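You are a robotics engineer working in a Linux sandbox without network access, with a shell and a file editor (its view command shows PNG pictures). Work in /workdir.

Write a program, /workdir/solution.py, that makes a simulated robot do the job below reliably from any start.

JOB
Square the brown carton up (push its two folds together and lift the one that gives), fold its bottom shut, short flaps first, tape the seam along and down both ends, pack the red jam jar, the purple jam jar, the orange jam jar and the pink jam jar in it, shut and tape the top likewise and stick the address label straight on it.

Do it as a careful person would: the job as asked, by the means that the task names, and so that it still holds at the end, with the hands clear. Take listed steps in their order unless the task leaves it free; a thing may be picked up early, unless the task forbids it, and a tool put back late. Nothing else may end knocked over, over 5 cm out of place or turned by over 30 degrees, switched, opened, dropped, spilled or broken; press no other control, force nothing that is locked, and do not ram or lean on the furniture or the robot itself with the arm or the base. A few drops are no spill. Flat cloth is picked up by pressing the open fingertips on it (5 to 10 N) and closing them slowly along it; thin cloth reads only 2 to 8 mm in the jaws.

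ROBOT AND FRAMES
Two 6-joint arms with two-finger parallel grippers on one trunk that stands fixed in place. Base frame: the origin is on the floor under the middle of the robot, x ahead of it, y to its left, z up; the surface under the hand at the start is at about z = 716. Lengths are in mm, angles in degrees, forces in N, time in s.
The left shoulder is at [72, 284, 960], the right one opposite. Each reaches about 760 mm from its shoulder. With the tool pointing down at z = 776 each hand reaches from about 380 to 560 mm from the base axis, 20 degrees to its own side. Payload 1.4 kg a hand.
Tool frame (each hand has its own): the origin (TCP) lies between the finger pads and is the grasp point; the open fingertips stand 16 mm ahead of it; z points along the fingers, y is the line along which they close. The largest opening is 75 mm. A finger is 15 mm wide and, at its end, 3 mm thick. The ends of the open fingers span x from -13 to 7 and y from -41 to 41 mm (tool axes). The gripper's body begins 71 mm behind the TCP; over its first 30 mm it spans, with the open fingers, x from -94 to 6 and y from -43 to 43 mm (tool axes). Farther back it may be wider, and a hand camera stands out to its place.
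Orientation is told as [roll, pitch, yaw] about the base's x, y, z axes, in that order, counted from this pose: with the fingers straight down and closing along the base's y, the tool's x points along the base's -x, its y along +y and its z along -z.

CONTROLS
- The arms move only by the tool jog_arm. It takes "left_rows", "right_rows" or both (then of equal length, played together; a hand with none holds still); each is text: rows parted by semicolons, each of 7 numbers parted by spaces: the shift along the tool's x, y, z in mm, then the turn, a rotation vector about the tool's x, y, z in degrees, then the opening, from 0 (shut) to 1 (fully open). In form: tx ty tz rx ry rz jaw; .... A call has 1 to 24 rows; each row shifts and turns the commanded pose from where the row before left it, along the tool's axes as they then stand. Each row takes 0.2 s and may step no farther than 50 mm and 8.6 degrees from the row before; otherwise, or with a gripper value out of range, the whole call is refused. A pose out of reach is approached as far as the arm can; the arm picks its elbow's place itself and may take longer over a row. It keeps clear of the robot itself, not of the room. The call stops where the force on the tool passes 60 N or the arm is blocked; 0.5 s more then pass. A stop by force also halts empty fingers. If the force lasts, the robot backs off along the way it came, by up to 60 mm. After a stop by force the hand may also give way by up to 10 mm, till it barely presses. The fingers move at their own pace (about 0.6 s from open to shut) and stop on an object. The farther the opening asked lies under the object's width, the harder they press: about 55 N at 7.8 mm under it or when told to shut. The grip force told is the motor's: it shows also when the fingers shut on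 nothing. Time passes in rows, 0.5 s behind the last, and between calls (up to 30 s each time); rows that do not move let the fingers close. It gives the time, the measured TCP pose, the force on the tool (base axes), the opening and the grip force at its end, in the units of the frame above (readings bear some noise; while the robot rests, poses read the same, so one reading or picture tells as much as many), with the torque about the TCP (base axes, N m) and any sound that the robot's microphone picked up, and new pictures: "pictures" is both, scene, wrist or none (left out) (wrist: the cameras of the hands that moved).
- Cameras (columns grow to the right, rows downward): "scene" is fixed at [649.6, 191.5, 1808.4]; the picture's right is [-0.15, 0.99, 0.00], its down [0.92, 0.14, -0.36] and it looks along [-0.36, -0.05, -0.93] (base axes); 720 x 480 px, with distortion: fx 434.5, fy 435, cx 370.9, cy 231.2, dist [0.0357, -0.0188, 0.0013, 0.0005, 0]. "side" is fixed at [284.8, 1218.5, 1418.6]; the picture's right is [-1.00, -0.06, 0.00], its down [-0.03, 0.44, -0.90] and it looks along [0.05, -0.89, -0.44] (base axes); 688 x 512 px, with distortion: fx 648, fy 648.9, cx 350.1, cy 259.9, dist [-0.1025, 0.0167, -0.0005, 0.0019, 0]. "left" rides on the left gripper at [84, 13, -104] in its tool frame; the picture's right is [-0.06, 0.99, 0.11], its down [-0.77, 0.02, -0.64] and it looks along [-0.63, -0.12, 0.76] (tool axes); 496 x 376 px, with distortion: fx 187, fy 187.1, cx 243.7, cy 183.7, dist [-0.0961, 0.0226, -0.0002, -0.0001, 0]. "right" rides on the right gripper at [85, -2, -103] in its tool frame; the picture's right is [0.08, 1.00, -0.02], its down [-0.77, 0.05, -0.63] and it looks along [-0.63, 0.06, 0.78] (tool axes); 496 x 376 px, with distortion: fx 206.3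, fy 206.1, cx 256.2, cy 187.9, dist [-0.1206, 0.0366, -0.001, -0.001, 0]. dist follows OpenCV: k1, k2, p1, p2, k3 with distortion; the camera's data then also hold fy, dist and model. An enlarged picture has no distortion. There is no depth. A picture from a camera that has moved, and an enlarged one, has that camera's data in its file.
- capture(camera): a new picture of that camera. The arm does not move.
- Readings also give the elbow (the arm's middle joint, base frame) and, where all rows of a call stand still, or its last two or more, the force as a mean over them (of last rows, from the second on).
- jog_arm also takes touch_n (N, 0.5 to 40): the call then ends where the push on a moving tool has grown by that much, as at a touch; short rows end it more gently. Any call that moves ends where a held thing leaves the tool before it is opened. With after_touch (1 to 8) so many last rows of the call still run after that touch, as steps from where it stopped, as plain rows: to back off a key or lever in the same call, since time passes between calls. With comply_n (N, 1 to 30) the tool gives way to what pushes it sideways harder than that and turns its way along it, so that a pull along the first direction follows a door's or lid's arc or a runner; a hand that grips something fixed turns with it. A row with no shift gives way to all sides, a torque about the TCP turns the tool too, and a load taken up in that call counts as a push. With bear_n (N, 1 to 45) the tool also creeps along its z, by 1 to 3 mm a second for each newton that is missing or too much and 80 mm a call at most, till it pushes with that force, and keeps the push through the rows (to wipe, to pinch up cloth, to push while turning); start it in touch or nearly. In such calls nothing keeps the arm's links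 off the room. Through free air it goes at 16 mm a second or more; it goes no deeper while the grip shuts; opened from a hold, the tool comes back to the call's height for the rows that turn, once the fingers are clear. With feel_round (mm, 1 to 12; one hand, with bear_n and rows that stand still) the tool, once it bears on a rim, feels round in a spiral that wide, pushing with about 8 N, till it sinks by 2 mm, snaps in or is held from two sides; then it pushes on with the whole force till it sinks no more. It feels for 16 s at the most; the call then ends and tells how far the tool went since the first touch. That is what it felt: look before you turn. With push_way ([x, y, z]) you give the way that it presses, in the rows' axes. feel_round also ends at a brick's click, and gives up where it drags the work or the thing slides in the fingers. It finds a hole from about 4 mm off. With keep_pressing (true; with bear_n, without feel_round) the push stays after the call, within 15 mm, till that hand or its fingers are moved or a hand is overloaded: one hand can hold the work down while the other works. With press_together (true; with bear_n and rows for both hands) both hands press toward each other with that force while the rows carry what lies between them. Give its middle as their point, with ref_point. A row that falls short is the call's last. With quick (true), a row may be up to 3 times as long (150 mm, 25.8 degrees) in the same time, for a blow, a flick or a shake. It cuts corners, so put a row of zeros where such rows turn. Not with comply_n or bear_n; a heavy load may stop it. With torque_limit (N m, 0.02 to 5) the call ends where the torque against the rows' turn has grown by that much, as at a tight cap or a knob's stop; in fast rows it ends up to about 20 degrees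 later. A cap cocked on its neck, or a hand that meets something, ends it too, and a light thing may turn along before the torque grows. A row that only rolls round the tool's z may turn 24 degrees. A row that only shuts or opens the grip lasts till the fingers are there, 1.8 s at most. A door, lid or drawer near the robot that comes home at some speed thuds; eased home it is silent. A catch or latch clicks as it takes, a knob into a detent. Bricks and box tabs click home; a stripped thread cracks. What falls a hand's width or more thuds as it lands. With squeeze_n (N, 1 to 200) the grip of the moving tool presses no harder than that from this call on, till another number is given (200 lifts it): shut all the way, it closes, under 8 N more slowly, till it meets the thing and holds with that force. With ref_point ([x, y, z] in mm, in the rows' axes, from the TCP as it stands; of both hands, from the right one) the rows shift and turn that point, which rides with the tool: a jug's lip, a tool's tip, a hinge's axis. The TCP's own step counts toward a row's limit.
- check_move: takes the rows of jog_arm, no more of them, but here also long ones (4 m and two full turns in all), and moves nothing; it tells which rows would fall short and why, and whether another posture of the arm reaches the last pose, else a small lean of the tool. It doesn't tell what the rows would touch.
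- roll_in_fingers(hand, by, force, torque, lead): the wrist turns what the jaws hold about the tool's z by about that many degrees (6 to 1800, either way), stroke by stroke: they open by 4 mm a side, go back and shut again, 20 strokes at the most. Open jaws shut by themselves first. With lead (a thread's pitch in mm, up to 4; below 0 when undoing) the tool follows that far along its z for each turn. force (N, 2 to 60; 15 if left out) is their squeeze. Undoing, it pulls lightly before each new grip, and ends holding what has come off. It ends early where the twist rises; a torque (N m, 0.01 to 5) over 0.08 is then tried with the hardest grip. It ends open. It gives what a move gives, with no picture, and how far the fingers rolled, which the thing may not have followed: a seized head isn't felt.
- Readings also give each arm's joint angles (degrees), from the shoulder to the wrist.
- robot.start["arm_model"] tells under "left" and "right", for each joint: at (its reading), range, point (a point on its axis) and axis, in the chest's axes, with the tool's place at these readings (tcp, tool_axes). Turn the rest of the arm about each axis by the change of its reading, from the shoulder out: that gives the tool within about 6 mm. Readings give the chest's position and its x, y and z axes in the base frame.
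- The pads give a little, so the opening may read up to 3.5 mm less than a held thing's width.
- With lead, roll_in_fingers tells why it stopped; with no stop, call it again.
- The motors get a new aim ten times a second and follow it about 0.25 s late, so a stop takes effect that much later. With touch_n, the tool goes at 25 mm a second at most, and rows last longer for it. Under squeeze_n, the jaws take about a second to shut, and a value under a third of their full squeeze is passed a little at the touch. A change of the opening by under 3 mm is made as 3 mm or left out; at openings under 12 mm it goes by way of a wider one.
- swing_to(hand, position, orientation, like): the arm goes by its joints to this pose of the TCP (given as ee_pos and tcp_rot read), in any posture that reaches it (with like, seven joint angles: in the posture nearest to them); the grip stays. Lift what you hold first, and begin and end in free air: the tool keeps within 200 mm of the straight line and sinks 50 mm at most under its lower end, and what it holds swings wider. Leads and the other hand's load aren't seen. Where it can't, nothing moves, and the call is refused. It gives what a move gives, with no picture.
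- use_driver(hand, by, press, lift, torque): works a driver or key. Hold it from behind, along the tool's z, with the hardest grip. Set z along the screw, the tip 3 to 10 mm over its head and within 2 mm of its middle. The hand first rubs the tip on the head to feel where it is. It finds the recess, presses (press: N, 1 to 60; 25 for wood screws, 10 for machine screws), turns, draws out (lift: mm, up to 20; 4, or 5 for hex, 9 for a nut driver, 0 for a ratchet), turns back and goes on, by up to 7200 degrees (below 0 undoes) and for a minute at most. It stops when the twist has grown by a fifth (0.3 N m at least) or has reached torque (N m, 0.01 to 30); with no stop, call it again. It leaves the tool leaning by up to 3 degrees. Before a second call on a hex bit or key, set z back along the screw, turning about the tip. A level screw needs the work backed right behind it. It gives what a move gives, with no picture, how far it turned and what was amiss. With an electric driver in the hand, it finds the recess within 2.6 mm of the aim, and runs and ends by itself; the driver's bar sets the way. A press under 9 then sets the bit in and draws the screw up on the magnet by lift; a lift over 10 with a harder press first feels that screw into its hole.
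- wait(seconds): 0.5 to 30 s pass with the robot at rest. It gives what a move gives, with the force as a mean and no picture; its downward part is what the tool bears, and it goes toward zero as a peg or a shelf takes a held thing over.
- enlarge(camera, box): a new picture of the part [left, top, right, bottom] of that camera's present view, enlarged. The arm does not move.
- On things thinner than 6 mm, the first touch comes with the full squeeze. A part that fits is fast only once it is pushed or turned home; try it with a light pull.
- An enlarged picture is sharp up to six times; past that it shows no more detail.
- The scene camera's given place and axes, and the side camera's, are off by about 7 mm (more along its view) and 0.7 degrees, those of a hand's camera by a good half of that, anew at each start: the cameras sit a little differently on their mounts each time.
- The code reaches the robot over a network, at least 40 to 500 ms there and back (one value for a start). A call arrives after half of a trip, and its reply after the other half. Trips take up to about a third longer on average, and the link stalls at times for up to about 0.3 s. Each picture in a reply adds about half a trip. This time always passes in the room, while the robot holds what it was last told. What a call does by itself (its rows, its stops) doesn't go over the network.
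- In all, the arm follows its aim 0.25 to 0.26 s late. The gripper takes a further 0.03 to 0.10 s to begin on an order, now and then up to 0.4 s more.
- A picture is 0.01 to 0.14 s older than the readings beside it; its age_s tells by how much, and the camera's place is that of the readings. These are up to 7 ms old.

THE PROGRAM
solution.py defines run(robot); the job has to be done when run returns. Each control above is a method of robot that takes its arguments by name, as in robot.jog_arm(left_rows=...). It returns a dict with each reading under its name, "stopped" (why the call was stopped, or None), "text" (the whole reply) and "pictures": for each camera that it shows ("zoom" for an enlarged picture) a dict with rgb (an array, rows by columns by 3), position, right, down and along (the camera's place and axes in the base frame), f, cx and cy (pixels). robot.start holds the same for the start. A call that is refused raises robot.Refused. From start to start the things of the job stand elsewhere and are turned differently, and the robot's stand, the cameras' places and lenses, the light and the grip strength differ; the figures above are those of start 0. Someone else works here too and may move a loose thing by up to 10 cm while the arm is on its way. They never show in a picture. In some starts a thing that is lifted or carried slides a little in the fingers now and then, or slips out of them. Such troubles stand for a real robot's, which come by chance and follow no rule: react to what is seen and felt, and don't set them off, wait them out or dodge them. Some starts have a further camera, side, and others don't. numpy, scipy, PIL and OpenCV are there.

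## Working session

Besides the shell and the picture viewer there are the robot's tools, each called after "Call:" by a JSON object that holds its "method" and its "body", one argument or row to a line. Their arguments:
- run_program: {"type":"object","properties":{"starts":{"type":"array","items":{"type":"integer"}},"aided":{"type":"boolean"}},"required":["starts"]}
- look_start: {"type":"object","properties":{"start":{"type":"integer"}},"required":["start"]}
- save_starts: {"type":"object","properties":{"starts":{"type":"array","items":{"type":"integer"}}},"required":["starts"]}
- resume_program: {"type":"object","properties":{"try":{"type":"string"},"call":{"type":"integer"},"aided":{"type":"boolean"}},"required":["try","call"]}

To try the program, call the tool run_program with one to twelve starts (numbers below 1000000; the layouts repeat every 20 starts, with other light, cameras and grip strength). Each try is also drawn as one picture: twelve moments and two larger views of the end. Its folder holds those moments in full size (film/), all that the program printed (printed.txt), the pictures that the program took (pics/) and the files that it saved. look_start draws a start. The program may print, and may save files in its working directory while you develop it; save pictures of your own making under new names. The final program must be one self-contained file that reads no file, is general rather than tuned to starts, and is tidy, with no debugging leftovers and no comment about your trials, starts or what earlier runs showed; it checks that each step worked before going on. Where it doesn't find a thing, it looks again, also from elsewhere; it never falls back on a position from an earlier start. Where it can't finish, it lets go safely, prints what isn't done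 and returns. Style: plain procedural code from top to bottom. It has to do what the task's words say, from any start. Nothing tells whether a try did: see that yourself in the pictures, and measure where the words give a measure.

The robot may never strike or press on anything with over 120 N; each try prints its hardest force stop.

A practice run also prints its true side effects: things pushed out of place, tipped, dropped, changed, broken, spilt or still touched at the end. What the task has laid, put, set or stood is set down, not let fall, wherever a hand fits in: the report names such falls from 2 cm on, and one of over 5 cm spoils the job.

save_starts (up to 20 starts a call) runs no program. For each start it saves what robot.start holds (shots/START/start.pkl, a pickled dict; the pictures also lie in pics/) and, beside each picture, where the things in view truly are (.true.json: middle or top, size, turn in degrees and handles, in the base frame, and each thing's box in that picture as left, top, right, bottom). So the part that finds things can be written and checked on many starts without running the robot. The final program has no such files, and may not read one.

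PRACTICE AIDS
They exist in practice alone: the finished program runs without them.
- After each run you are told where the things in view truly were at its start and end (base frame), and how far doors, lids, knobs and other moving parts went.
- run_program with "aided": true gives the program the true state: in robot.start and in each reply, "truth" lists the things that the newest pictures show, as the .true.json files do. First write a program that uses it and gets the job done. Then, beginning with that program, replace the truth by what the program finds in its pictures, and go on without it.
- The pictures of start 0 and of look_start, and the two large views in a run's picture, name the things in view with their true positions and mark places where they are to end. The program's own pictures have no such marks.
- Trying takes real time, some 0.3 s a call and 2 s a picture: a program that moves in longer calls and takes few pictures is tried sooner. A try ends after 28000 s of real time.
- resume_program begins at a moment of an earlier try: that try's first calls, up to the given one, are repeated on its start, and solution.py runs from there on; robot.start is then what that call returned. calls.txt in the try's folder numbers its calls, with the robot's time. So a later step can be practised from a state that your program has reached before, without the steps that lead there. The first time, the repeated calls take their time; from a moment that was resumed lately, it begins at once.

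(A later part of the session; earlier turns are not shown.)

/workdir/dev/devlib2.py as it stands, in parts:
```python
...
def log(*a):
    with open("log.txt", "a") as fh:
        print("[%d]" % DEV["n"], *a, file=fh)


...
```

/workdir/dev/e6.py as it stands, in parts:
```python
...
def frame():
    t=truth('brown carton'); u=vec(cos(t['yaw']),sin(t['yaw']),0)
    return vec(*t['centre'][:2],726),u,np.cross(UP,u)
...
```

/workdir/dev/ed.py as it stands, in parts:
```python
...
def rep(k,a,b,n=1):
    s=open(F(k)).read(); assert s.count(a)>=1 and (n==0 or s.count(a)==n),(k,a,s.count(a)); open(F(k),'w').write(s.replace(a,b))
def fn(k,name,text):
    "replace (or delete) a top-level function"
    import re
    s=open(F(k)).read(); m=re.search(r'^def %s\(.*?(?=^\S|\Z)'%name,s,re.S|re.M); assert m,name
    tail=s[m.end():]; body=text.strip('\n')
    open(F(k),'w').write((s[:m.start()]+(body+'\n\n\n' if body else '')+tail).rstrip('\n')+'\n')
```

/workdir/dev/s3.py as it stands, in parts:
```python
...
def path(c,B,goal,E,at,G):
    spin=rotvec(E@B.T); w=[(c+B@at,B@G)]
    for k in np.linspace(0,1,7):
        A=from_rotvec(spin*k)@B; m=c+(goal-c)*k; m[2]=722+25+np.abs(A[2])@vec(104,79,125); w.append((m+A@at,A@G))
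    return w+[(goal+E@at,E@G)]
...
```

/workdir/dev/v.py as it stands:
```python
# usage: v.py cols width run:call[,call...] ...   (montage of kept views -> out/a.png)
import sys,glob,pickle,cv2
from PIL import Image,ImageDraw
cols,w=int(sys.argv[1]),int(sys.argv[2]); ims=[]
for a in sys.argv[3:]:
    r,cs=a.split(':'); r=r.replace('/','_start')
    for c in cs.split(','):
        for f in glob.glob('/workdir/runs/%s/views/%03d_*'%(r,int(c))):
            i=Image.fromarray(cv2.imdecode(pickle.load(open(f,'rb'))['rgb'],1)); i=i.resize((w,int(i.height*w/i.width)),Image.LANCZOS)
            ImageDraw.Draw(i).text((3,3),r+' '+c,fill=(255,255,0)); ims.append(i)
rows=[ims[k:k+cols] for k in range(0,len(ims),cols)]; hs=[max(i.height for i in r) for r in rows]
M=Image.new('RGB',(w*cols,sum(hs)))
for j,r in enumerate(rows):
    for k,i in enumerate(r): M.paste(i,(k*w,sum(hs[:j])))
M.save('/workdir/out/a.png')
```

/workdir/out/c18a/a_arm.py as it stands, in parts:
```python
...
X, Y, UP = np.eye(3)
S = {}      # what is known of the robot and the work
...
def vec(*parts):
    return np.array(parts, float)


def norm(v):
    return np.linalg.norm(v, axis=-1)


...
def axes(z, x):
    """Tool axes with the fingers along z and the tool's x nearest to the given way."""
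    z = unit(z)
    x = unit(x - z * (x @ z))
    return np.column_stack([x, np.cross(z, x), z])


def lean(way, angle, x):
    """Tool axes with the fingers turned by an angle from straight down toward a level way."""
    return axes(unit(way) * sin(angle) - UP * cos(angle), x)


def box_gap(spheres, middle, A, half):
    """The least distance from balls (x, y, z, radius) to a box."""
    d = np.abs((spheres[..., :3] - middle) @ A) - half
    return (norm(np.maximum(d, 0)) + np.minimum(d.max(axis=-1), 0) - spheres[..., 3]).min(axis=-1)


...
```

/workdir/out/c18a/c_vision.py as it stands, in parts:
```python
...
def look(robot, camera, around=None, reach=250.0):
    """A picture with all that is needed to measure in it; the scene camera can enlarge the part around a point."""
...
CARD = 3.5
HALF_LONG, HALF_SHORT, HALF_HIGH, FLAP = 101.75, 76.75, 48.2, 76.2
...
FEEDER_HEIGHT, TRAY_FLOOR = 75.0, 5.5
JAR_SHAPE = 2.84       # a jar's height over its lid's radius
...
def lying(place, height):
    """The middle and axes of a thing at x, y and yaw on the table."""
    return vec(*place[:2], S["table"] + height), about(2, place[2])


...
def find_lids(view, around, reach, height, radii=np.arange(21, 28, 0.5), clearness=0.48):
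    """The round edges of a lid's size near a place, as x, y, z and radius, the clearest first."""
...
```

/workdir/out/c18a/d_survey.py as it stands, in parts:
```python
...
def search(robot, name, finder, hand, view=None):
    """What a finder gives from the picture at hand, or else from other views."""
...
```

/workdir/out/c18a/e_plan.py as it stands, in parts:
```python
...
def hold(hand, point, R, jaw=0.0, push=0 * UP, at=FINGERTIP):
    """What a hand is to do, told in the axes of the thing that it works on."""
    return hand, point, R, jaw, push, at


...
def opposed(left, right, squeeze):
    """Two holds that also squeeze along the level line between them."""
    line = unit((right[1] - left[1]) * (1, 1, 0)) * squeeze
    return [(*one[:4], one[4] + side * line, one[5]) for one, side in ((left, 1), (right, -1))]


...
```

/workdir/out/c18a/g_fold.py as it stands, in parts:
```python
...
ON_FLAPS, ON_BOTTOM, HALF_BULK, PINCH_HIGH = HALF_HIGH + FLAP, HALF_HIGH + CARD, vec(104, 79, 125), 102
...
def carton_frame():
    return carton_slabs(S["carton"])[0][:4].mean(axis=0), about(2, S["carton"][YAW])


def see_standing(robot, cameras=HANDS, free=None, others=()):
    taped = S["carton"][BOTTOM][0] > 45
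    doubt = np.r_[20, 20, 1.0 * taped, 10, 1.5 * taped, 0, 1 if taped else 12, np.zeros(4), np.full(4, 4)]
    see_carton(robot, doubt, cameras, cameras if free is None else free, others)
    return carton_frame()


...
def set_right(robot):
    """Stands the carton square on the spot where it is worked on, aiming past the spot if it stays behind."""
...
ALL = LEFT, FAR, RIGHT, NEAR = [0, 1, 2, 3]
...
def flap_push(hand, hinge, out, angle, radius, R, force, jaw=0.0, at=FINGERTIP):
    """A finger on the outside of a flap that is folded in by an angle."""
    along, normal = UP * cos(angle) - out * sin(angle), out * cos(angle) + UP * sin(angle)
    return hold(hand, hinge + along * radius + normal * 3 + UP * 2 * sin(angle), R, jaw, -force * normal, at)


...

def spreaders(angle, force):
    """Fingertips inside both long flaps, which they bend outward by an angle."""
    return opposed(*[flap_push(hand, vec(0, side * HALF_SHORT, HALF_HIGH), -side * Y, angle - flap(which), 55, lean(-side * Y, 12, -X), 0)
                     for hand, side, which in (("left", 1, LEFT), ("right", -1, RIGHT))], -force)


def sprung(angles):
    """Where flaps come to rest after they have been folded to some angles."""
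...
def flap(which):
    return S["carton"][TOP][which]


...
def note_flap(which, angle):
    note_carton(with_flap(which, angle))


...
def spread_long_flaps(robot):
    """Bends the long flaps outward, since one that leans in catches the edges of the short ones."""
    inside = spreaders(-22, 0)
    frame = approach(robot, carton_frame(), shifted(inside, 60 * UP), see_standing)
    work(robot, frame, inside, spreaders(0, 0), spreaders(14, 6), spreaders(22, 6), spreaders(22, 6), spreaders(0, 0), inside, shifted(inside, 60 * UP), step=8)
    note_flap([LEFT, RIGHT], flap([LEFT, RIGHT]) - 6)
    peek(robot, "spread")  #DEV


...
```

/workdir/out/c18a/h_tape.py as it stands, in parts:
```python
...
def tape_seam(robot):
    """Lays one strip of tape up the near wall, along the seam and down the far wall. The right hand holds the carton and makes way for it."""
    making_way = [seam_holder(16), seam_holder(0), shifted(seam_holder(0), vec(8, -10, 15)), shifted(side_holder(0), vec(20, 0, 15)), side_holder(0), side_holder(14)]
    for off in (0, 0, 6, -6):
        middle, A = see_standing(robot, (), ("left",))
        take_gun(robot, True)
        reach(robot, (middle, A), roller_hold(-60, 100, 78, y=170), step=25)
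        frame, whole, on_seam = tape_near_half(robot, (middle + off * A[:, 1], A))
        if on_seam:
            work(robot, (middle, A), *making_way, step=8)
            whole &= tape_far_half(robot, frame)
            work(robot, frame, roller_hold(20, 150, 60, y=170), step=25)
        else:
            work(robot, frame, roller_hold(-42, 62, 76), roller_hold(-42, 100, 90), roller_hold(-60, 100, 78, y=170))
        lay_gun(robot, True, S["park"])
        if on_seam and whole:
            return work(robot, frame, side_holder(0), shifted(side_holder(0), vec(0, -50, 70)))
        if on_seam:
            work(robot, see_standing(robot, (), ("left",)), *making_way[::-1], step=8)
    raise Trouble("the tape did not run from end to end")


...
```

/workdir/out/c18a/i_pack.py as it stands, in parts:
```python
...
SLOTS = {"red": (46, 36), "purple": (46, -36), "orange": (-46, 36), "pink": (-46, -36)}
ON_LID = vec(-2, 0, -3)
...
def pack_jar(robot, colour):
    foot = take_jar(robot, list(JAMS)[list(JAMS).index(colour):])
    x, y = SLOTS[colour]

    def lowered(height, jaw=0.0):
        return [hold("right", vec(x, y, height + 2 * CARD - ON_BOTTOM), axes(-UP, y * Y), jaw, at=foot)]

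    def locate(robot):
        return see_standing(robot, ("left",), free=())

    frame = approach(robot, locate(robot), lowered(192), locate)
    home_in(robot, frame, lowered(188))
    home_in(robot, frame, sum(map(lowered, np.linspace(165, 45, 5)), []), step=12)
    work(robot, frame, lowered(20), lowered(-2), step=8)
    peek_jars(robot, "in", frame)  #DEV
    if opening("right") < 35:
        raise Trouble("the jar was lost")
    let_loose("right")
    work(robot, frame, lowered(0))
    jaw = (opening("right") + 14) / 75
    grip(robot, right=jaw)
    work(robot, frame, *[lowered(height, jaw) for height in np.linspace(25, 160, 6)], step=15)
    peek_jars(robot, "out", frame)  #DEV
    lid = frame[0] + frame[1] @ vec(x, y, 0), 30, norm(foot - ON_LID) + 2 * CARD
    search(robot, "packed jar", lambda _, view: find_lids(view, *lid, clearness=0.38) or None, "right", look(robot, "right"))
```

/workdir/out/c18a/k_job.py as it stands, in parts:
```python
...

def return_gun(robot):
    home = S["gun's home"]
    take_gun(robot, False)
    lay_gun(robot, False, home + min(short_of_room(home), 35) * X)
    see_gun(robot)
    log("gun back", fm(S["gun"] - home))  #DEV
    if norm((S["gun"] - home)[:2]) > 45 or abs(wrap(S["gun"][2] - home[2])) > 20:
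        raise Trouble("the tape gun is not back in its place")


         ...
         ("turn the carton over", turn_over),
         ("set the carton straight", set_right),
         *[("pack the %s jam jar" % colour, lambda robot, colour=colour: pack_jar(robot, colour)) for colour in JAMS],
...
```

```bash
cd /workdir && sed -n '215,232p' src/c_vision.py; grep -n "def load_view" -A10 dev/devlib2.py; python3 - <<'E'
import glob,re
o=[]
for d in sorted(glob.glob('runs/09[1-9]_start*')+glob.glob('runs/100_start*')):
    try: L=open(d+'/log.txt').read().split('\n')
    except: continue
    for k,l in enumerate(L):
        if '===== 5 ' in l or '===== 12 ' in l or 'flaps are not shut' in l:
            m=re.search(r'\((0\.\d+|1\.00),(0\.\d+|1\.00)[,)]',L[k-1])
            if m: o.append((round(float(m[1])-float(m[2]),2),d[5:].replace('_start','/'),L[k-1][:5],m[1]))
o.sort(); print(len(o)); print(o[:40]); import numpy as np; print(np.percentile([x[0] for x in o],[10,25,50,75,90]))
E
```

```text
        miss, slopes, change = miss[seen], slopes[seen], np.zeros(len(free))
        for width in (reach, reach / 2, reach / 3, reach / 4, reach / 4):
            weighted = slopes.T / (1 + ((miss + slopes @ change) / width) ** 2) ** 2 / (2 + reach)
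            cover = np.linalg.inv(weighted @ slopes + np.diag(1 / doubt[free] ** 2))
            change = -cover @ (weighted @ miss + (numbers - guess)[free] / doubt[free] ** 2)
        numbers[free] += change
    draw_fit(views, model(numbers), marks)  #DEV
    return numbers, cover, (np.abs(miss + slopes @ change) < 2.5).sum() / max(len(seen), 12)


# ---------------------------------------------------------------- the carton

# The carton's numbers: the middle of its front wall, its turn (yaw, tip, roll), the angle between its walls,
# and the angles of the bottom flaps and the top flaps on the front, right, back and left wall.
PLACE, YAW, TIP, ROLL, SKEW, BOTTOM, TOP = slice(0, 3), 3, 4, 5, 6, slice(7, 11), slice(11, 15)
CARD = 3.5
HALF_LONG, HALF_SHORT, HALF_HIGH, FLAP = 101.75, 76.75, 48.2, 76.2

69:def load_view(path):
70-    v = pickle.load(open(path, "rb"))
71-    v["rgb"] = cv2.imdecode(v["rgb"], 1)
72-    return develop(v)
73-
74-
75-def draw_fit(views, slabs, marks):
76-    if not DEV["draw"]:
77-        return
78-    os.makedirs("my", exist_ok=True)
79-    for view, (which, local, normal, pixels) in zip(views, marks):
124
[(-0.05, '100/114', '[499]', '0.81'), (-0.02, '092/72', '[613]', '0.93'), (-0.02, '093/62', '[617]', '0.94'), (-0.01, '093/100', '[307]', '0.84'), (-0.01, '093/62', '[707]', '0.94'), (0.0, '092/63', '[603]', '0.96'), (0.0, '092/78', '[589]', '0.94'), (0.0, '093/64', '[280]', '0.89'), (0.0, '093/65', '[572]', '0.88'), (0.01, '093/64', '[572]', '0.97'), (0.02, '092/70', '[276]', '0.93'), (0.02, '092/77', '[585]', '0.95'), (0.02, '092/80', '[293]', '0.92'), (0.02, '092/80', '[569]', '0.95'), (0.02, '093/75', '[570]', '0.90'), (0.02, '093/81', '[560]', '0.96'), (0.02, '098/86', '[570]', '0.90'), (0.02, '098/98', '[606]', '0.92'), (0.03, '092/61',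 '[274]', '0.84'), (0.03, '092/66', '[585]', '0.95'), (0.03, '092/71', '[273]', '0.95'), (0.03, '093/100', '[630]', '0.91'), (0.03, '093/76', '[273]', '0.90'), (0.03, '099/103', '[504]', '0.89'), (0.03, '099/107', '[496]', '0.94'), (0.03, '100/120', '[559]', '0.90'), (0.04, '091/54', '[284]', '0.79'), (0.04, '092/61', '[1276', '0.93'), (0.04, '092/68', '[568]', '0.92'), (0.04, '092/70', '[567]', '0.96'), (0.04, '093/69', '[316]', '0.90'), (0.04, '093/76', '[546]', '0.92'), (0.04, '093/93', '[567]', '0.93'), (0.04, '098/89', '[586]', '0.89'), (0.04, '099/109', '[494]', '0.87'), (0.04, '100/140', '[512]', '0.87'), (0.05, '091/47', '[537]', '0.97'), (0.05, '091/57', '[268]', '0.96'), (0.05, '092/71', '[567]', '0.97'), (0.05, '093/79', '[578]', '0.95')]
[0.02 0.04 0.07 0.09 0.12]
```

```bash
cd /workdir && cat dev/ed.py dev/rs mk; grep -n "def box_gap" -A6 src/a_arm.py; grep -n "def peek_jars" -A14 dev/devlib2.py; grep -n "JAR_SHAPE\|TRAY_FLOOR" src/c_vision.py; sed -n '/^def find_tray/,/^def find_lids/p' src/c_vision.py
```

```text
import glob
def F(k): return glob.glob('/workdir/src/%s_*.py'%k)[0] if len(k)==1 else '/workdir/'+k
def rep(k,a,b,n=1):
    s=open(F(k)).read(); assert s.count(a)>=1 and (n==0 or s.count(a)==n),(k,a,s.count(a)); open(F(k),'w').write(s.replace(a,b))
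def fn(k,name,text):
    "replace (or delete) a top-level function"
    import re
    s=open(F(k)).read(); m=re.search(r'^def %s\(.*?(?=^\S|\Z)'%name,s,re.S|re.M); assert m,name
    tail=s[m.end():]; body=text.strip('\n')
    open(F(k),'w').write((s[:m.start()]+(body+'\n\n\n' if body else '')+tail).rstrip('\n')+'\n')
#!/bin/bash
# usage: rs "RUN/START@CALL ..." "statements"
cd /workdir
python3 - "$@" <<'P'
import sys
ms,st=sys.argv[1:3]
M=[]
for m in ms.split():
    r,c=m.replace("/","_start").split("@")
    clock=[float(l.split()[1]) for l in open(f"runs/{r}/calls.txt") if l.split()[0]==c][0]
    M.append((clock,r,int(c)))
body="\n".join("        "+l for l in st.split("\n"))
open('/tmp/drv.py','w').write(f'''

def run(robot):
    robot = begin(robot, min({M!r}, key=lambda m: abs(m[0] - robot.start["clock"]))[1:])
    try:
{body}
    except Trouble as t:
        log("TROUBLE", t, where(t))
    print("calls", DEV["n"], "real", round(time.time() - DEV["t0"]))
''')
print(M)
P
./mk dev/d2.py /tmp/drv.py
#!/bin/bash
cd /workdir; cat src/[a-y]_*.py dev/devlib2.py "$@" > solution.py; python3 -m py_compile solution.py
82:def box_gap(spheres, middle, A, half):
83-    """The least distance from balls (x, y, z, radius) to a box."""
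84-    d = np.abs((spheres[..., :3] - middle) @ A) - half
85-    return (norm(np.maximum(d, 0)) + np.minimum(d.max(axis=-1), 0) - spheres[..., 3]).min(axis=-1)
86-
87-
88-def balls_gap(one, other):
218:def peek_jars(robot, tag, frame=None):
219-    o = []
220-    if DEV.get("peek", True) and "truth" in robot.start:
221-        look(robot, "right")
222-        p, R = pose("right")
223-        for k, t in enumerate(t for t in DEV["truth"] if t["name"] == "jam jar"):
224-            if norm(t["centre"] - p) < 50: o += ["in hand #%d" % k, fm((t["centre"] - p) @ R)]
225-            if frame and norm(t["centre"] - frame[0]) < 110: o += [fm((t["centre"] - frame[0]) @ frame[1]) + "t%.0f z%.0f" % (t["tilt"], t["foot_top_z"][0] - S["table"])]
226-    log("@", tag, *o, "g%.1f" % opening("right"), "F", fm(felt("right")))
227-
228-
229-def peek_label(robot, tag, frame=None):
230-    o = []
231-    if DEV.get("peek", True) and "truth" in robot.start:
232-        look(robot, "scene", fingertip("left") if frame is None else frame[0], 160)
277:FEEDER_HEIGHT, TRAY_FLOOR = 75.0, 5.5
278:JAR_SHAPE = 2.84       # a jar's height over its lid's radius
def find_tray(_, view):
    seen = -from_above(view, green, 10) * (S["on table"] > 0)
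    seen[covered(view, carton_slabs(S["carton"])) | (MAP_Y > 100)] = -1
    found = []
    for size in range(172, 220, 8):
        score, place = best_match(seen, lambda x, y: 4 * oblong(x, y, size, size) - 3 * oblong(x, y, size + 28, size + 28), np.arange(-45, 45, 3), 168)
        found.append((score, *place, size - 8))
    log("tray", fm(max(found), 2))  #DEV
    return vec(*max(found)[1:]) if max(found)[0] > 0.5 else None


def find_lids(view, around, reach, height, radii=np.arange(21, 28, 0.5), clearness=0.48):
```

```bash
cd /workdir && grep -n "def tray_boxes" -A6 src/c_vision.py; grep -n "^def lying" -A4 src/*.py; grep -n "^def axes\|^def lean(" -A5 src/a_arm.py; python3 - <<'E'
import sys; sys.path.insert(0,'dev')
from ed import *
rep('i','''    x, y = SLOTS[colour]

    def lowered(height, jaw=0.0):
        return [hold("right", vec(x, y, height + 2 * CARD - ON_BOTTOM), axes(-UP, y * Y), jaw, at=foot)]
''','''    slot = vec(*SLOTS[colour], 0)

    def lowered(height, jaw=0.0):
        """The jar over its slot; it passes the flaps' edges nearer to the middle."""
        point = slot * np.interp(height, (105, 135), (1, 0.5)) + (height + 2 * CARD - ON_BOTTOM) * UP
        return [hold("right", point, axes(-UP, slot * Y), jaw, at=foot)]
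''')
rep('i','''    lid = frame[0] + frame[1] @ vec(x, y, 0), 30, norm(foot - ON_LID) + 2 * CARD
''','''    middle, A = see_standing(robot, (), ("left",))
    lid = middle + A @ slot, 30, norm(foot - ON_LID) + 2 * CARD
''')
fn('g','spreaders','''
def spreaders(angle, force):
    """Fingertips inside both long flaps, which they bend outward by an angle; under force, one that leans in is bent farther."""
    beyond = np.maximum(flap(ALL), 0) / 0.7 * (force > 0) - flap(ALL)
    return opposed(*[flap_push(hand, vec(0, side * HALF_SHORT, HALF_HIGH), -side * Y, angle + beyond[which], 55, lean(-side * Y, 12, -X), 0)
                     for hand, side, which in (("left", 1, LEFT), ("right", -1, RIGHT))], -force)
''')
rep('g','''    """Bends the long flaps outward, since one that leans in catches the edges of the short ones."""''','''    """Bends the long flaps outward, since one that leans in catches the jars and the edges of the short flaps."""''')
rep('g','''note_flap([LEFT, RIGHT], flap([LEFT, RIGHT]) - 6)''','''note_flap([LEFT, RIGHT], np.minimum(flap([LEFT, RIGHT]) - 6, 0))''')
rep('k','''def return_gun(robot):''','''def ready_carton(robot):
    set_right(robot)
    if flap([LEFT, RIGHT]).max() > 6:
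        spread_long_flaps(robot)


def return_gun(robot):''')
rep('k','''("set the carton straight", set_right)''','''("set the carton ready", ready_carton)''')
E
```

```text
338:def tray_boxes(place):
339-    return [(*lying(place, 8), vec(place[3], place[3], 16) / 2)]
340-
341-
342-def find_tray(_, view):
343-    seen = -from_above(view, green, 10) * (S["on table"] > 0)
344-    seen[covered(view, carton_slabs(S["carton"])) | (MAP_Y > 100)] = -1
src/c_vision.py:293:def lying(place, height):
src/c_vision.py-294-    """The middle and axes of a thing at x, y and yaw on the table."""
src/c_vision.py-295-    return vec(*place[:2], S["table"] + height), about(2, place[2])
src/c_vision.py-296-
src/c_vision.py-297-
70:def axes(z, x):
71-    """Tool axes with the fingers along z and the tool's x nearest to the given way."""
72-    z = unit(z)
73-    x = unit(x - z * (x @ z))
74-    return np.column_stack([x, np.cross(z, x), z])
75-
--
77:def lean(way, angle, x):
78-    """Tool axes with the fingers turned by an angle from straight down toward a level way."""
79-    return axes(unit(way) * sin(angle) - UP * cos(angle), x)
80-
81-
82-def box_gap(spheres, middle, A, half):
```

```bash
cd /workdir && dev/f 092 74 1 8 10; ls runs/092_start74/views | awk -F_ '$1>=420 && $1<=450' | tr '\n' ' '; dev/f 093 83 1 4 6;  ls runs/093_start83/views | tail -20 | tr '\n' ' '
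```

```text
[412] @ out (45,37,-9)t1 z8 (45,-34,-7)t1 z9 (-44,39,-9)t1 z7 g61.6 F (0,-1,2)
[413] LID 0.54 (383.9,-15.9,787.3,23.5) #2
[413] ===== 10 pack the pink jam jar 1113
[416] tray (0.95,448.00,-420.00,18.00,204.00)
[417] grasp (0,0,0) 22
[420] LID 0.66 (410.0,-469.0,790.1,24.0) #3
[424] @ gripped in hand #3 (-4,4,36) g46.8 F (0,0,-1)
[425] >> stopped in row 9 (right hand): the held thing left the tool; the commanded pose is now the measured one
[425] TROUBLE stopped in row 9 (right hand): the held thing left the tool; the commanded pose is now the measured one <lambda>:2277 pack_jar:2066 take
[432] tray (0.95,448.00,-420.00,18.00,204.00)
[440] TROUBLE the set of jars was not found <lambda>:2277 pack_jar:2066 take_jar:2038 see_jars:1095 search:1049
[446] tray (0.95,448.00,-420.00,18.00,204.00)
[454] TROUBLE the set of jars was not found <lambda>:2277 pack_jar:2066 take_jar:2038 see_jars:1095 search:1049
420_right.pkl 424_right.pkl 432_scene.pkl 433_scene.pkl 435_scene.pkl 436_scene.pkl 438_right.pkl 440_right.pkl 446_scene.pkl 447_scene.pkl 449_scene.pkl 450_scene.pkl [138] see 1 (385,23,729) y-72 sk86 (0,1,3,1) (0.17,0.24)
[144] see 3 (394,-3,729) y-73 sk78 (0,1,3,1) (0.17,0.18)
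[148] see 3 (386,-66,729) y-73 sk86 (0,3,3,1) (0.15,0.29)
[149] TROUBLE the carton was not found square_up:1405 see_lying:1294 see_carton:1289
[154] see 1 (384,-63,729) y-72 sk86 (0,1,3,1) (0.30,0.40)
[158] see 3 (385,-67,729) y-72 sk93 (0,1,3,1) (0.18,0.21)
[162] see 3 (386,-66,729) y-73 sk86 (0,3,3,1) (0.17,0.31)
[163] TROUBLE the carton was not found square_up:1405 see_lying:1294 see_carton:1289
148_right.pkl 154_scene.pkl 156_scene.pkl 157_left.pkl 158_right.pkl 160_scene.pkl 161_left.pkl 162_right.pkl 168_scene.pkl 171_scene.pkl 172_left.pkl 173_right.pkl 175_scene.pkl 176_left.pkl 177_right.pkl 183_scene.pkl 187_scene.pkl 197_scene.pkl 207_scene.pkl 220_scene.pkl 
```

```bash
cd /workdir && python3 dev/v.py 3 640 092/74:433,438,440 093/83:183,187,197; sed -n 1,12p runs/092_start74/calls.txt; sed -n '/^42[3-9] /p' runs/092_start74/calls.txt | cut -c1-200; grep -h "left the tool" runs/09[0-9]_*/log.txt runs/100*/log.txt | grep TROUBLE | sed 's/.*measured one//' | sed 's/:[0-9]*//g' | sort | uniq -c | sort -rn
```

```text
1 1.4 s jog_arm
2 4.6 s jog_arm
3 4.8 s capture
4 5.3 s enlarge
5 5.5 s capture
6 7.1 s capture
7 13.6 s jog_arm
8 14.8 s wait
9 14.9 s capture
10 15.1 s capture
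11 17.7 s jog_arm
12 18.8 s wait
423 770.3 s jog_arm
424 770.5 s capture
425 773.0 s jog_arm
426 773.8 s jog_arm
427 777.4 s jog_arm
428 778.2 s jog_arm
429 781.8 s jog_arm
      8  <lambda> pack_jar take_jar work move play
      2  return_gun lay_gun reach swing follow play
      1  shut_and_tape tape_seam reach swing follow play
      1  shut_and_tape tape_seam lay_gun reach swing follow play
```

View /workdir/out/a.png

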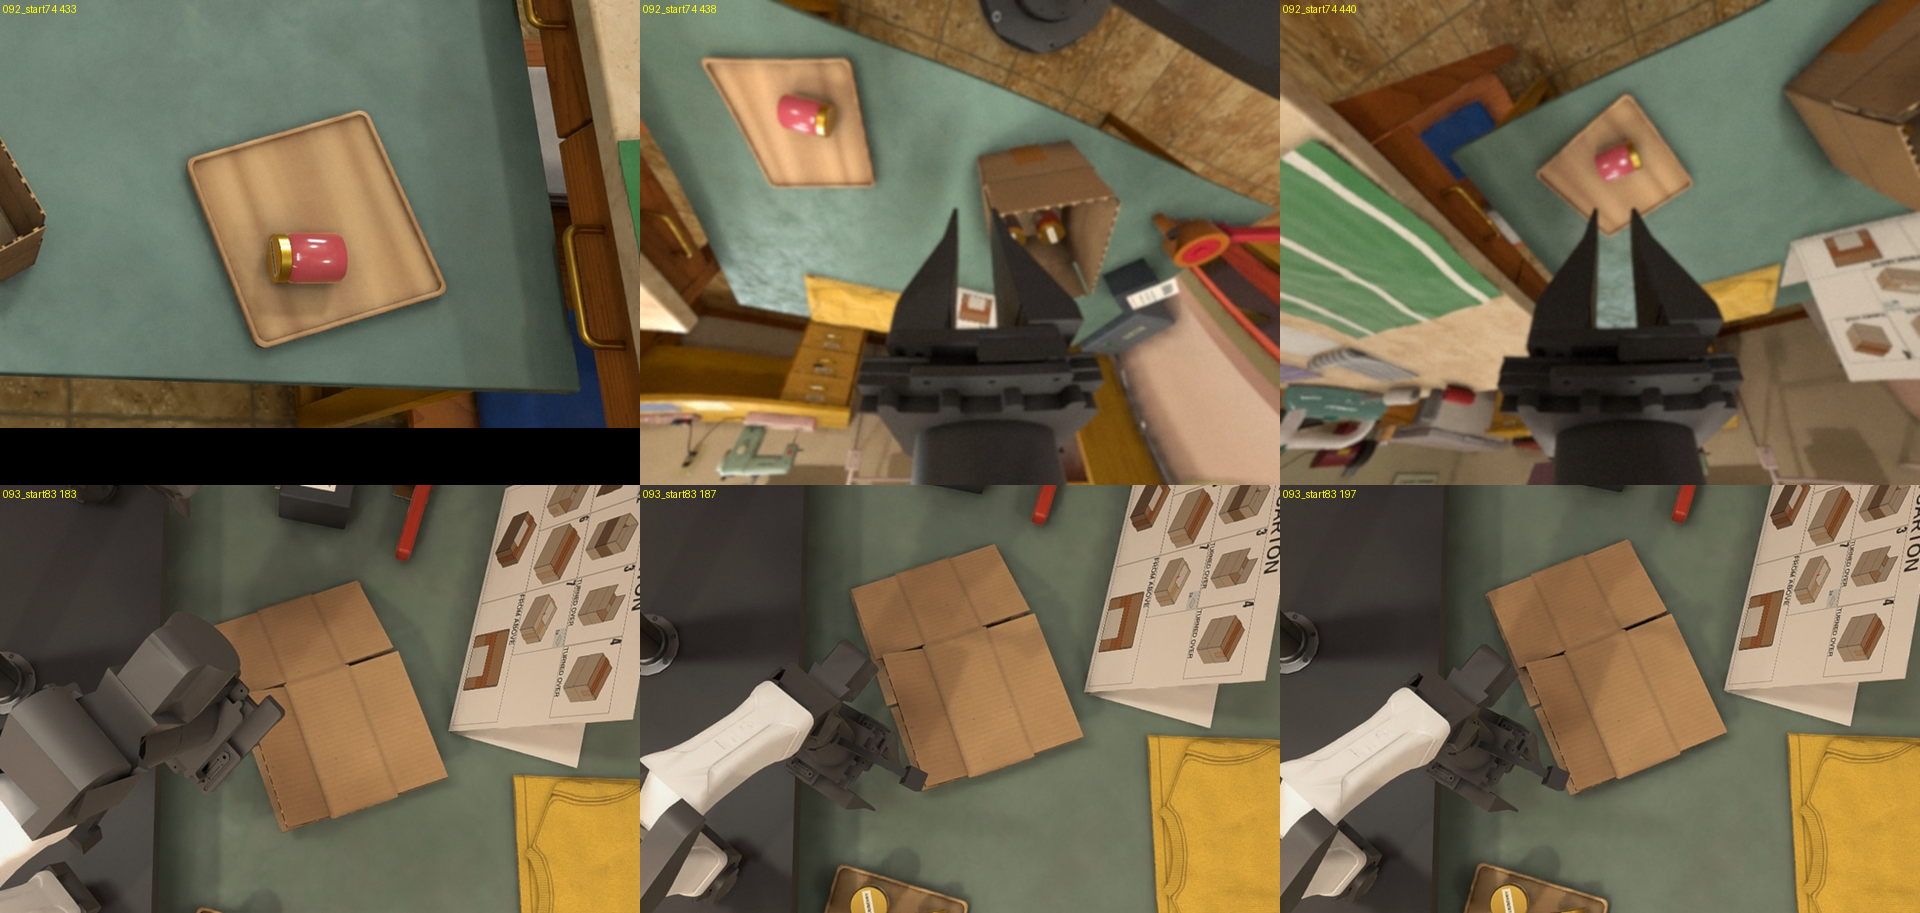

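```bash
cd /workdir && python3 - <<'E'
import sys; sys.path.insert(0,'dev')
from ed import *
fn('d','find_jars','''
def find_jars(robot, view, count):
    """The lids of the jars that are still to be packed, about the tray or else beside the carton; their size tells their height."""
    def is_another(lid):
        return box_gap(lid[None], *carton_frame(), HALF_BULK) > -35 and all(norm(lid - known) > 40 for known in lids)

    lids = []
    for around, floor in ((lying(S["tray"], 40)[0], TRAY_FLOOR), (carton_frame()[0], 0)):
        near, radius = look(robot, "scene", around, 210) if view["camera"] == "scene" else view, 24
        for _ in range(2):
            more = list(filter(is_another, find_lids(near, around, 210, floor + JAR_SHAPE * radius)))[:count - len(lids)]
            radius = np.mean([lid[3] for lid in more] or radius)
        lids += more
        if len(lids) == count:
            return lids
    return None
''')
E
dev/rs "100/119@287 100/119@355" 'if robot.start["clock"] < 0 or DEV["n"] < 300:
    spread_long_flaps(robot)
    watch_carton(robot); see_standing(robot)
    for c in JAMS: pack_jar(robot, c)
else:
    let_loose("right")
    see_standing(robot, (), ("left",))
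    pack_jar(robot, "red")
    pack_jar(robot, "purple")
    pack_jar(robot, "orange")
    pack_jar(robot, "pink")
watch_carton(robot); see_standing(robot)'; grep -n "def begin" -A32 dev/devlib2.py; ls runs/100_start119/state | sort -n | awk '$1+0>280 && $1+0<360' | tr '\n' ' '
```

```text
[(690.2, '100_start119', 287), (840.3, '100_start119', 355)]
51:def begin(robot, resume=None):
52-    robot = Counting(robot)
53-    if resume:
54-        n = max(k for k in (int(f[:-4]) for f in os.listdir("/workdir/runs/%s/state" % resume[0])) if k <= resume[1])
55-        S.update(pickle.load(open("/workdir/runs/%s/state/%d.pkl" % (resume[0], n), "rb")))
56-        DEV["n"] = resume[1]; S["unsure"] = S["unsure"] if isinstance(S.get("unsure"), dict) else dict.fromkeys(HANDS, 99); S.setdefault("taken", {}); S.setdefault("failures", 0)
57-    DEV["truth"] = robot.start.get("truth", [])
58-    return robot
59-
60-
61-def keep_view(view):
62-    view["n"], view["truth"] = DEV["n"], DEV["truth"]
63-    if DEV["keep"]:
64-        os.makedirs("views", exist_ok=True)
65-        v = dict(view, rgb=cv2.imencode(".jpg", view["rgb"], [cv2.IMWRITE_JPEG_QUALITY, 97, cv2.IMWRITE_JPEG_SAMPLING_FACTOR, cv2.IMWRITE_JPEG_SAMPLING_FACTOR_444])[1], truth=DEV["truth"])
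66-        pickle.dump(v, open("views/%03d_%s.pkl" % (DEV["n"], view["camera"]), "wb"))
67-
68-
69-def load_view(path):
70-    v = pickle.load(open(path, "rb"))
71-    v["rgb"] = cv2.imdecode(v["rgb"], 1)
72-    return develop(v)
73-
74-
75-def draw_fit(views, slabs, marks):
76-    if not DEV["draw"]:
77-        return
78-    os.makedirs("my", exist_ok=True)
79-    for view, (which, local, normal, pixels) in zip(views, marks):
80-        im = view["rgb"].copy()
81-        for m, A, h in zip(*slabs):
82-            ring = np.vstack([np.linspace(a, b, 8) for a, b in (((1, 1, 0), (1, -1, 0)), ((1, -1, 0), (-1, -1, 0)), ((-1, -1, 0), (-1, 1, 0)), ((-1, 1, 0), (1, 1, 0)))])
83-            uv = project(view, m + (ring * h) @ A.T)
281.pkl 282.pkl 283.pkl 287.pkl 288.pkl 291.pkl 292.pkl 293.pkl 294.pkl 295.pkl 296.pkl 297.pkl 298.pkl 299.pkl 300.pkl 301.pkl 302.pkl 303.pkl 304.pkl 306.pkl 307.pkl 309.pkl 310.pkl 311.pkl 312.pkl 313.pkl 314.pkl 315.pkl 316.pkl 317.pkl 318.pkl 319.pkl 320.pkl 321.pkl 322.pkl 323.pkl 324.pkl 325.pkl 326.pkl 329.pkl 330.pkl 331.pkl 332.pkl 333.pkl 334.pkl 335.pkl 336.pkl 337.pkl 338.pkl 339.pkl 340.pkl 341.pkl 342.pkl 344.pkl 345.pkl 347.pkl 348.pkl 349.pkl 350.pkl 351.pkl 352.pkl 353.pkl 354.pkl 355.pkl 356.pkl 357.pkl 
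```

Call:
{"method": "resume_program", "body": {
  "try": "100_start119",
  "call": 287,
  "aided": true
}}

```text
start 119: the program ran to its end; ended at 1006 s after 152 calls; force stops 0; side effects: none; picture: runs/101_start119/film.png
truly, at the start (base frame, mm): brown carton middle [441.0, 152.0, 726.0], turned -85.0 degrees; jam jar middle [397.0, -208.0, 762.0], turned -114.0 degrees; brown carton inside top [399.0, 149.0, 803.0], turned -85.0 degrees; jam jar middle [423.0, -276.0, 762.0], turned 78.0 degrees; jam jar middle [462.0, -184.0, 762.0], turned -109.0 degrees; jam jar middle [492.0, -284.0, 762.0], turned -29.0 degrees; address label middle [448.0, 555.0, 800.0], turned -91.0 degrees; hand towel middle [390.0, -713.0, 885.0], its own corners [[259.0, -953.0, 885.0], [556.0, -923.0, 885.0], [516.0, -483.0, 885.0], [219.0, -512.0, 885.0]], 100% lying open; brown carton left bottom flap middle [357.0, 171.0, 733.0], turned to 0.0 degrees (shut 90.0, open 0.0); brown carton front bottom flap middle [355.0, 145.0, 726.0], turned to 0.0 degrees (shut 90.0, open 0.0); soap bar drawer middle [415.0, -647.0, 780.0], slid to 0.0 (shut 0.0, open 270.0); brown carton left wall middle [439.0, 177.0, 733.0], turned to 2.0 degrees (shut 90.0, open 0.0); brown carton back bottom flap middle [367.0, -4.0, 735.0], turned to 0.0 degrees (shut 90.0, open 0.0); brown carton right bottom flap middle [373.0, -29.0, 729.0], turned to -0.0 degrees (shut 90.0, open 0.0); brown carton back wall middle [453.0, 3.0, 735.0], turned to 178.0 degrees (shut 90.0, open 0.0); brown carton left top flap middle [522.0, 184.0, 733.0], turned to 0.0 degrees (shut 90.0, open 0.0)
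truly, at the end (base frame, mm): brown carton middle [411.0, 90.0, 774.0], turned 33.0 degrees; jam jar middle [466.0, 86.0, 764.0], turned 128.0 degrees; brown carton inside top [453.0, 26.0, 732.0], turned 33.0 degrees; jam jar middle [506.0, 20.0, 764.0], turned -158.0 degrees; jam jar middle [395.0, 34.0, 764.0], turned -166.0 degrees; jam jar middle [433.0, -28.0, 764.0], turned 93.0 degrees; address label middle [448.0, 555.0, 800.0], turned -91.0 degrees; brown carton front top flap middle [409.0, 92.0, 861.0], turned to -4.0 degrees (shut 90.0, open 0.0); brown carton left top flap middle [365.0, -32.0, 857.0], turned to -1.5 degrees (shut 90.0, open 0.0); brown carton left wall middle [366.0, -31.0, 774.0], turned to 91.6 degrees (shut 90.0, open 0.0); brown carton back top flap middle [494.0, -44.0, 860.0], turned to -7.4 degrees (shut 90.0, open 0.0); brown carton right top flap middle [536.0, 81.0, 857.0], turned to 0.5 degrees (shut 90.0, open 0.0); brown carton left bottom flap middle [399.0, -11.0, 730.0], turned to 89.7 degrees (shut 90.0, open 0.0); brown carton front bottom flap middle [432.0, 58.0, 726.0], turned to 90.0 degrees (shut 90.0, open 0.0); brown carton back wall middle [492.0, -40.0, 774.0], turned to 88.4 degrees (shut 90.0, open 0.0); brown carton right wall middle [536.0, 81.0, 774.0], turned to 91.6 degrees (shut 90.0, open 0.0)
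truly, parts that move: brown carton left bottom flap turns from 90 (shut) to 0 (open) degrees: 0 at the start, 0 to 101.9 on the way, 89.7 at the end; brown carton front bottom flap turns from 90 (shut) to 0 (open) degrees: 0 at the start, -0.1 to 90.3 on the way, 90 at the end; soap bar drawer slides from 0 (shut) to 270 (open) mm: 0 at the start, 0 to 0 on the way, 0 at the end; brown carton left wall turns from 90 (shut) to 0 (open) degrees: 2 at the start, 2 to 100.9 on the way, 91.6 at the end; brown carton back bottom flap turns from 90 (shut) to 0 (open) degrees: 0 at the start, -64.8 to 90.3 on the way, 90 at the end; brown carton right bottom flap turns from 90 (shut) to 0 (open) degrees: -0 at the start, -2.2 to 101.4 on the way, 89.7 at the end; brown carton back wall turns from 90 (shut) to 0 (open) degrees: 178 at the start, 45 to 178 on the way, 88.4 at the end; brown carton left top flap turns from 90 (shut) to 0 (open) degrees: 0 at the start, -1.5 to 1.2 on the way, -1.5 at the end
calls 439 real 1415
```

Call:
{"method": "resume_program", "body": {
  "try": "100_start119",
  "call": 355,
  "aided": true
}}

```text
start 119: the program ran to its end; ended at 938 s after 52 calls; force stops 0; side effects: none; picture: runs/102_start119/film.png
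truly, at the start (base frame, mm): brown carton middle [441.0, 152.0, 726.0], turned -85.0 degrees; jam jar middle [397.0, -208.0, 762.0], turned -114.0 degrees; brown carton inside top [399.0, 149.0, 803.0], turned -85.0 degrees; jam jar middle [423.0, -276.0, 762.0], turned 78.0 degrees; jam jar middle [462.0, -184.0, 762.0], turned -109.0 degrees; jam jar middle [492.0, -284.0, 762.0], turned -29.0 degrees; address label middle [448.0, 555.0, 800.0], turned -91.0 degrees; hand towel middle [390.0, -713.0, 885.0], its own corners [[259.0, -953.0, 885.0], [556.0, -923.0, 885.0], [516.0, -483.0, 885.0], [219.0, -512.0, 885.0]], 100% lying open; brown carton left bottom flap middle [357.0, 171.0, 733.0], turned to 0.0 degrees (shut 90.0, open 0.0); brown carton front bottom flap middle [355.0, 145.0, 726.0], turned to 0.0 degrees (shut 90.0, open 0.0); soap bar drawer middle [415.0, -647.0, 780.0], slid to 0.0 (shut 0.0, open 270.0); brown carton left wall middle [439.0, 177.0, 733.0], turned to 2.0 degrees (shut 90.0, open 0.0); brown carton back bottom flap middle [367.0, -4.0, 735.0], turned to 0.0 degrees (shut 90.0, open 0.0); brown carton right bottom flap middle [373.0, -29.0, 729.0], turned to -0.0 degrees (shut 90.0, open 0.0); brown carton back wall middle [453.0, 3.0, 735.0], turned to 178.0 degrees (shut 90.0, open 0.0); brown carton left top flap middle [522.0, 184.0, 733.0], turned to 0.0 degrees (shut 90.0, open 0.0)
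truly, at the end (base frame, mm): brown carton middle [487.0, 10.0, 774.0], turned 6.0 degrees; jam jar middle [457.0, 124.0, 757.0], turned 136.0 degrees; brown carton inside top [495.0, -66.0, 732.0], turned 6.0 degrees; jam jar middle [415.0, -293.0, 762.0], turned 70.0 degrees; jam jar middle [465.0, -206.0, 762.0], turned -117.0 degrees; jam jar middle [500.0, 48.0, 757.0], turned -94.0 degrees; address label middle [448.0, 555.0, 800.0], turned -91.0 degrees; hand towel middle [390.0, -713.0, 885.0], its own corners [[259.0, -953.0, 885.0], [556.0, -923.0, 885.0], [516.0, -483.0, 885.0], [219.0, -512.0, 885.0]], 100% lying open; red tape gun middle [299.0, 449.0, 753.0], turned 87.0 degrees; soap bar drawer middle [415.0, -647.0, 780.0], slid to 0.0 (shut 0.0, open 270.0); label feeder middle [474.0, 554.0, 762.0], turned -91.0 degrees; brown carton front top flap middle [489.0, -11.0, 854.0], turned to 34.6 degrees (shut 90.0, open 0.0); brown carton left top flap middle [392.0, -77.0, 857.0], turned to 0.5 degrees (shut 90.0, open 0.0)
truly, parts that move: brown carton left bottom flap turns from 90 (shut) to 0 (open) degrees: 0 at the start, 0 to 89.8 on the way, 89.7 at the end; brown carton front bottom flap turns from 90 (shut) to 0 (open) degrees: 0 at the start, 0 to 90.1 on the way, 90 at the end; soap bar drawer slides from 0 (shut) to 270 (open) mm: 0 at the start, 0 to 0 on the way, 0 at the end; brown carton left wall turns from 90 (shut) to 0 (open) degrees: 2 at the start, 2 to 91.6 on the way, 91.6 at the end; brown carton back bottom flap turns from 90 (shut) to 0 (open) degrees: 0 at the start, 0 to 90.1 on the way, 90 at the end; brown carton right bottom flap turns from 90 (shut) to 0 (open) degrees: -0 at the start, -0 to 89.8 on the way,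 89.7 at the end; brown carton back wall turns from 90 (shut) to 0 (open) degrees: 178 at the start, 88.4 to 178 on the way, 88.4 at the end; brown carton left top flap turns from 90 (shut) to 0 (open) degrees: 0 at the start, 0 to 0.5 on the way, 0.5 at the end
calls 407 real 304
```

```bash
cd /workdir && dev/l 101 0 119 | grep "see\|@\|TROU" | cut -c1-130 | head -24; cut -c1-170 runs/102_start119/log.txt | tail -62
```

```text
[291] see 3 (412,96,772) y32 t86 r0 sk92 (90,90,90,90)(24,2,2,-1) (0.53,0.59) sd0.8 ERR (3,0,-2) y0 t-4 r0 sk0 (0,_,0,_)(3,1,0,-1)
[295] @ spread (412,91,774) y33 sk92 (90,_,90,_)(-4,0,-7,0) L(428,67,202) F(0,0,1) g0 R(481,-15,213) F(1,1,0) g0
[299] see 3 (414,92,772) y34 sk93 (90,90,90,90)(-4,0,-9,0) (0.64,0.84) sd0.6 ERR (2,1,-2) y0 sk1 (0,_,_,0)(0,-1,-2,-1)
[315] @ gripped in hand #0 (1,3,29) g48.7 F (0,0,0)
[319] see 2 (414,92,772) y33 sk92 (90,90,90,90)(-4,0,-8,-4) (0.75,0.74) sd0.9 ERR (2,1,-3) y0 sk1 (0,_,0,0)(0,_,-1,-4)
[323] see 2 (414,92,772) y33 sk92 (90,90,90,90)(-4,0,-8,-5) (0.70,0.69) sd1.0 ERR (2,1,-3) y0 sk0 (0,0,_,_)(0,0,-1,-6)
[328] @ in in hand #0 (5,0,30) (43,44,-6)t6 z8 g48.7 F (0,1,-3)
[332] @ out (44,43,-8)t0 z8 g62.7 F (0,0,0)
[333] see 1 (414,92,772) y33 sk92 (90,90,90,90)(-4,1,-8,-1) (0.99) sd1.5 ERR (2,1,-3) y0 sk0 (0,0,_,_)(0,0,-1,-1)
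[350] @ gripped in hand #1 (2,4,31) g48.4 F (0,0,-1)
[354] see 2 (414,92,771) y33 sk92 (90,90,90,90)(-4,0,-8,-6) (0.73,0.73) sd0.9 ERR (2,1,-3) y0 sk0 (_,_,0,0)(0,_,-1,-6)
[358] see 2 (411,90,772) y33 sk91 (90,90,90,90)(-4,-1,-8,-4) (0.71,0.77) sd1.3 ERR (-1,-1,-3) y0 sk-1 (_,0,0,_)(0,-1,-1,-4)
[363] @ in (45,43,-8)t0 z8 in hand #1 (-4,1,32) (41,-34,-6)t6 z7 g48.4 F (1,0,-3)
[367] @ out (45,43,-8)t0 z8 (42,-34,-8)t0 z8 g62.4 F (0,0,1)
[368] see 1 (413,91,771) y33 sk91 (90,90,90,90)(-4,0,-8,-4) (1.00) sd2.0 ERR (1,0,-3) y0 sk-1 (_,0,0,_)(0,0,-1,-4)
[388] @ gripped in hand #2 (1,4,29) g49.0 F (0,0,0)
[392] see 2 (414,91,771) y33 sk92 (90,90,90,90)(-4,1,-8,-5) (0.74,0.75) sd0.9 ERR (2,1,-3) y0 sk0 (_,_,0,0)(0,0,-1,-6)
[396] see 2 (414,91,771) y33 sk92 (90,90,90,90)(-4,1,-8,-5) (0.74,0.74) sd1.1 ERR (2,0,-3) y0 sk0 (0,_,_,0)(0,0,-1,-6)
[401] @ in (43,43,-8)t0 z8 (40,-33,-8)t0 z8 in hand #2 (1,0,29) (-45,39,-8)t0 z9 g49.0 F (0,1,-2)
[405] @ out (43,43,-8)t0 z8 (40,-33,-8)t0 z8 (-45,39,-8)t0 z8 g63.0 F (0,0,1)
[406] see 1 (414,92,771) y33 sk92 (90,90,90,90)(-4,1,-8,-5) (0.98) sd1.5 ERR (2,1,-3) y0 sk0 (0,_,_,0)(0,0,-1,-4)
[416] @ gripped in hand #3 (2,4,31) g48.8 F (0,0,-1)
[420] see 2 (414,91,771) y33 sk92 (90,90,90,90)(-4,1,-9,-7) (0.78,0.78) sd0.9 ERR (2,1,-3) y0 sk0 (_,_,0,0)(0,_,-1,-6)
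[423] see 2 (413,91,772) y33 sk91 (90,90,90,90)(-4,0,-8,-7) (0.79,0.81) sd1.4 ERR (1,0,-3) y0 sk0 (_,_,0,0)(0,-1,-1,-6)
[356] see 1 (441,57,772) y22 t90 r0 sk91 (90,90,90,90)(14,0,-2,2) (0.13,0.93) sd1.6 ERR (0,1,-2) y0 t0 r-0 sk-1 (0,0,nan,0)(-20,-0,-1,1)
[358]    renew r 22 (0.1,0.6,0.2) (-0.0,-0.1,0.0)
[359] tray (0.93,452.00,-240.00,27.00,196.00)
[360] lid  0.87 (463.0,-183.0,796.6,23.0) #2 ERR (1,1,2)
[360] lid  0.84 (425.0,-274.0,796.6,23.0) #1 ERR (2,2,2)
[360] lid  0.81 (494.0,-283.0,796.6,23.0) #3 ERR (2,1,2)
[360] lid  0.87 (464.0,-183.0,793.8,23.0) #2 ERR (2,1,-1)
[360] lid  0.84 (426.0,-274.0,793.8,23.5) #1 ERR (3,2,-1)
[360] lid  0.81 (494.0,-283.0,793.8,23.0) #3 ERR (2,1,-1)
[361] lid  0.88 (464.0,-183.1,791.1,23.0) #2 ERR (2,1,-4)
[361] lid  0.86 (459.0,122.9,791.1,23.5) #0 ERR (2,-1,1)
[361] lid  0.88 (464.0,-183.1,789.7,23.0) #2 ERR (2,1,-5)
[361] lid  0.86 (459.0,122.9,789.7,23.5) #0 ERR (2,-1,-0)
[369] jams (464,-183)(76,162,-85)81 (426,-274)(38,-29,-111)59 (494,-283)(86,-6,-54)61 (459,123)(39,22,-28)54 (5.00,5.14)
[369] grasp (0,0,0) 22
[371] LID 0.73 (496.0,-286.0,793.8,24.5) #3 ERR (4,-2,-1)
[372]    lag (-1,-1,-3)
[375] @ gripped in hand #3 (2,4,30) g48.8 F (0,-0,-1)
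[379] see 2 (439,55,772) y22 t91 r0 sk90 (90,90,90,90)(14,-0,-2,3) (0.83) sd0.7 ERR (-2,-1,-2) y0 t1 r0 sk-2 (nan,nan,0,0)(-21,-1,-0,2)
[379]    ~lean r 11
[382] see 2 (439,55,772) y22 t91 r0 sk90 (90,90,90,90)(13,-0,-1,3) (0.85) sd0.7 ERR (-2,-1,-2) y0 t1 r-0 sk-2 (0,0,nan,nan)(-21,-1,1,3)
[382]    ~lean r 11
[383]    ~lean r 11
[384]    lag (2,-0,5)
[384]    ~lean r 9
[385]    lag (-4,-7,-11)
[386]    lag (-3,-7,-4)
[387]    lag (-0,0,0)
[389] @ in in hand #3 (2,-1,29) (47,45,29)t5 z42 g48.7 F (2,3,-11)
[391]    ~lean r 8
[393] @ out (54,48,-14)t0 z1 g62.7 F (0,-0,1)
[394] see 1 (488,11,772) y6 t91 r0 sk91 (90,90,90,90)(13,0,-1,3) (0.01,0.91) sd2.3 ERR (1,1,-2) y0 t1 r0 sk-1 (0,nan,nan,0)(-21,-0,0,3)
[397]    renew r 21 (0.2,-0.0,-0.1) (0.0,0.0,0.0)
[407] TROUBLE the packed jar was not found pack_jar:2123 search:1055
```

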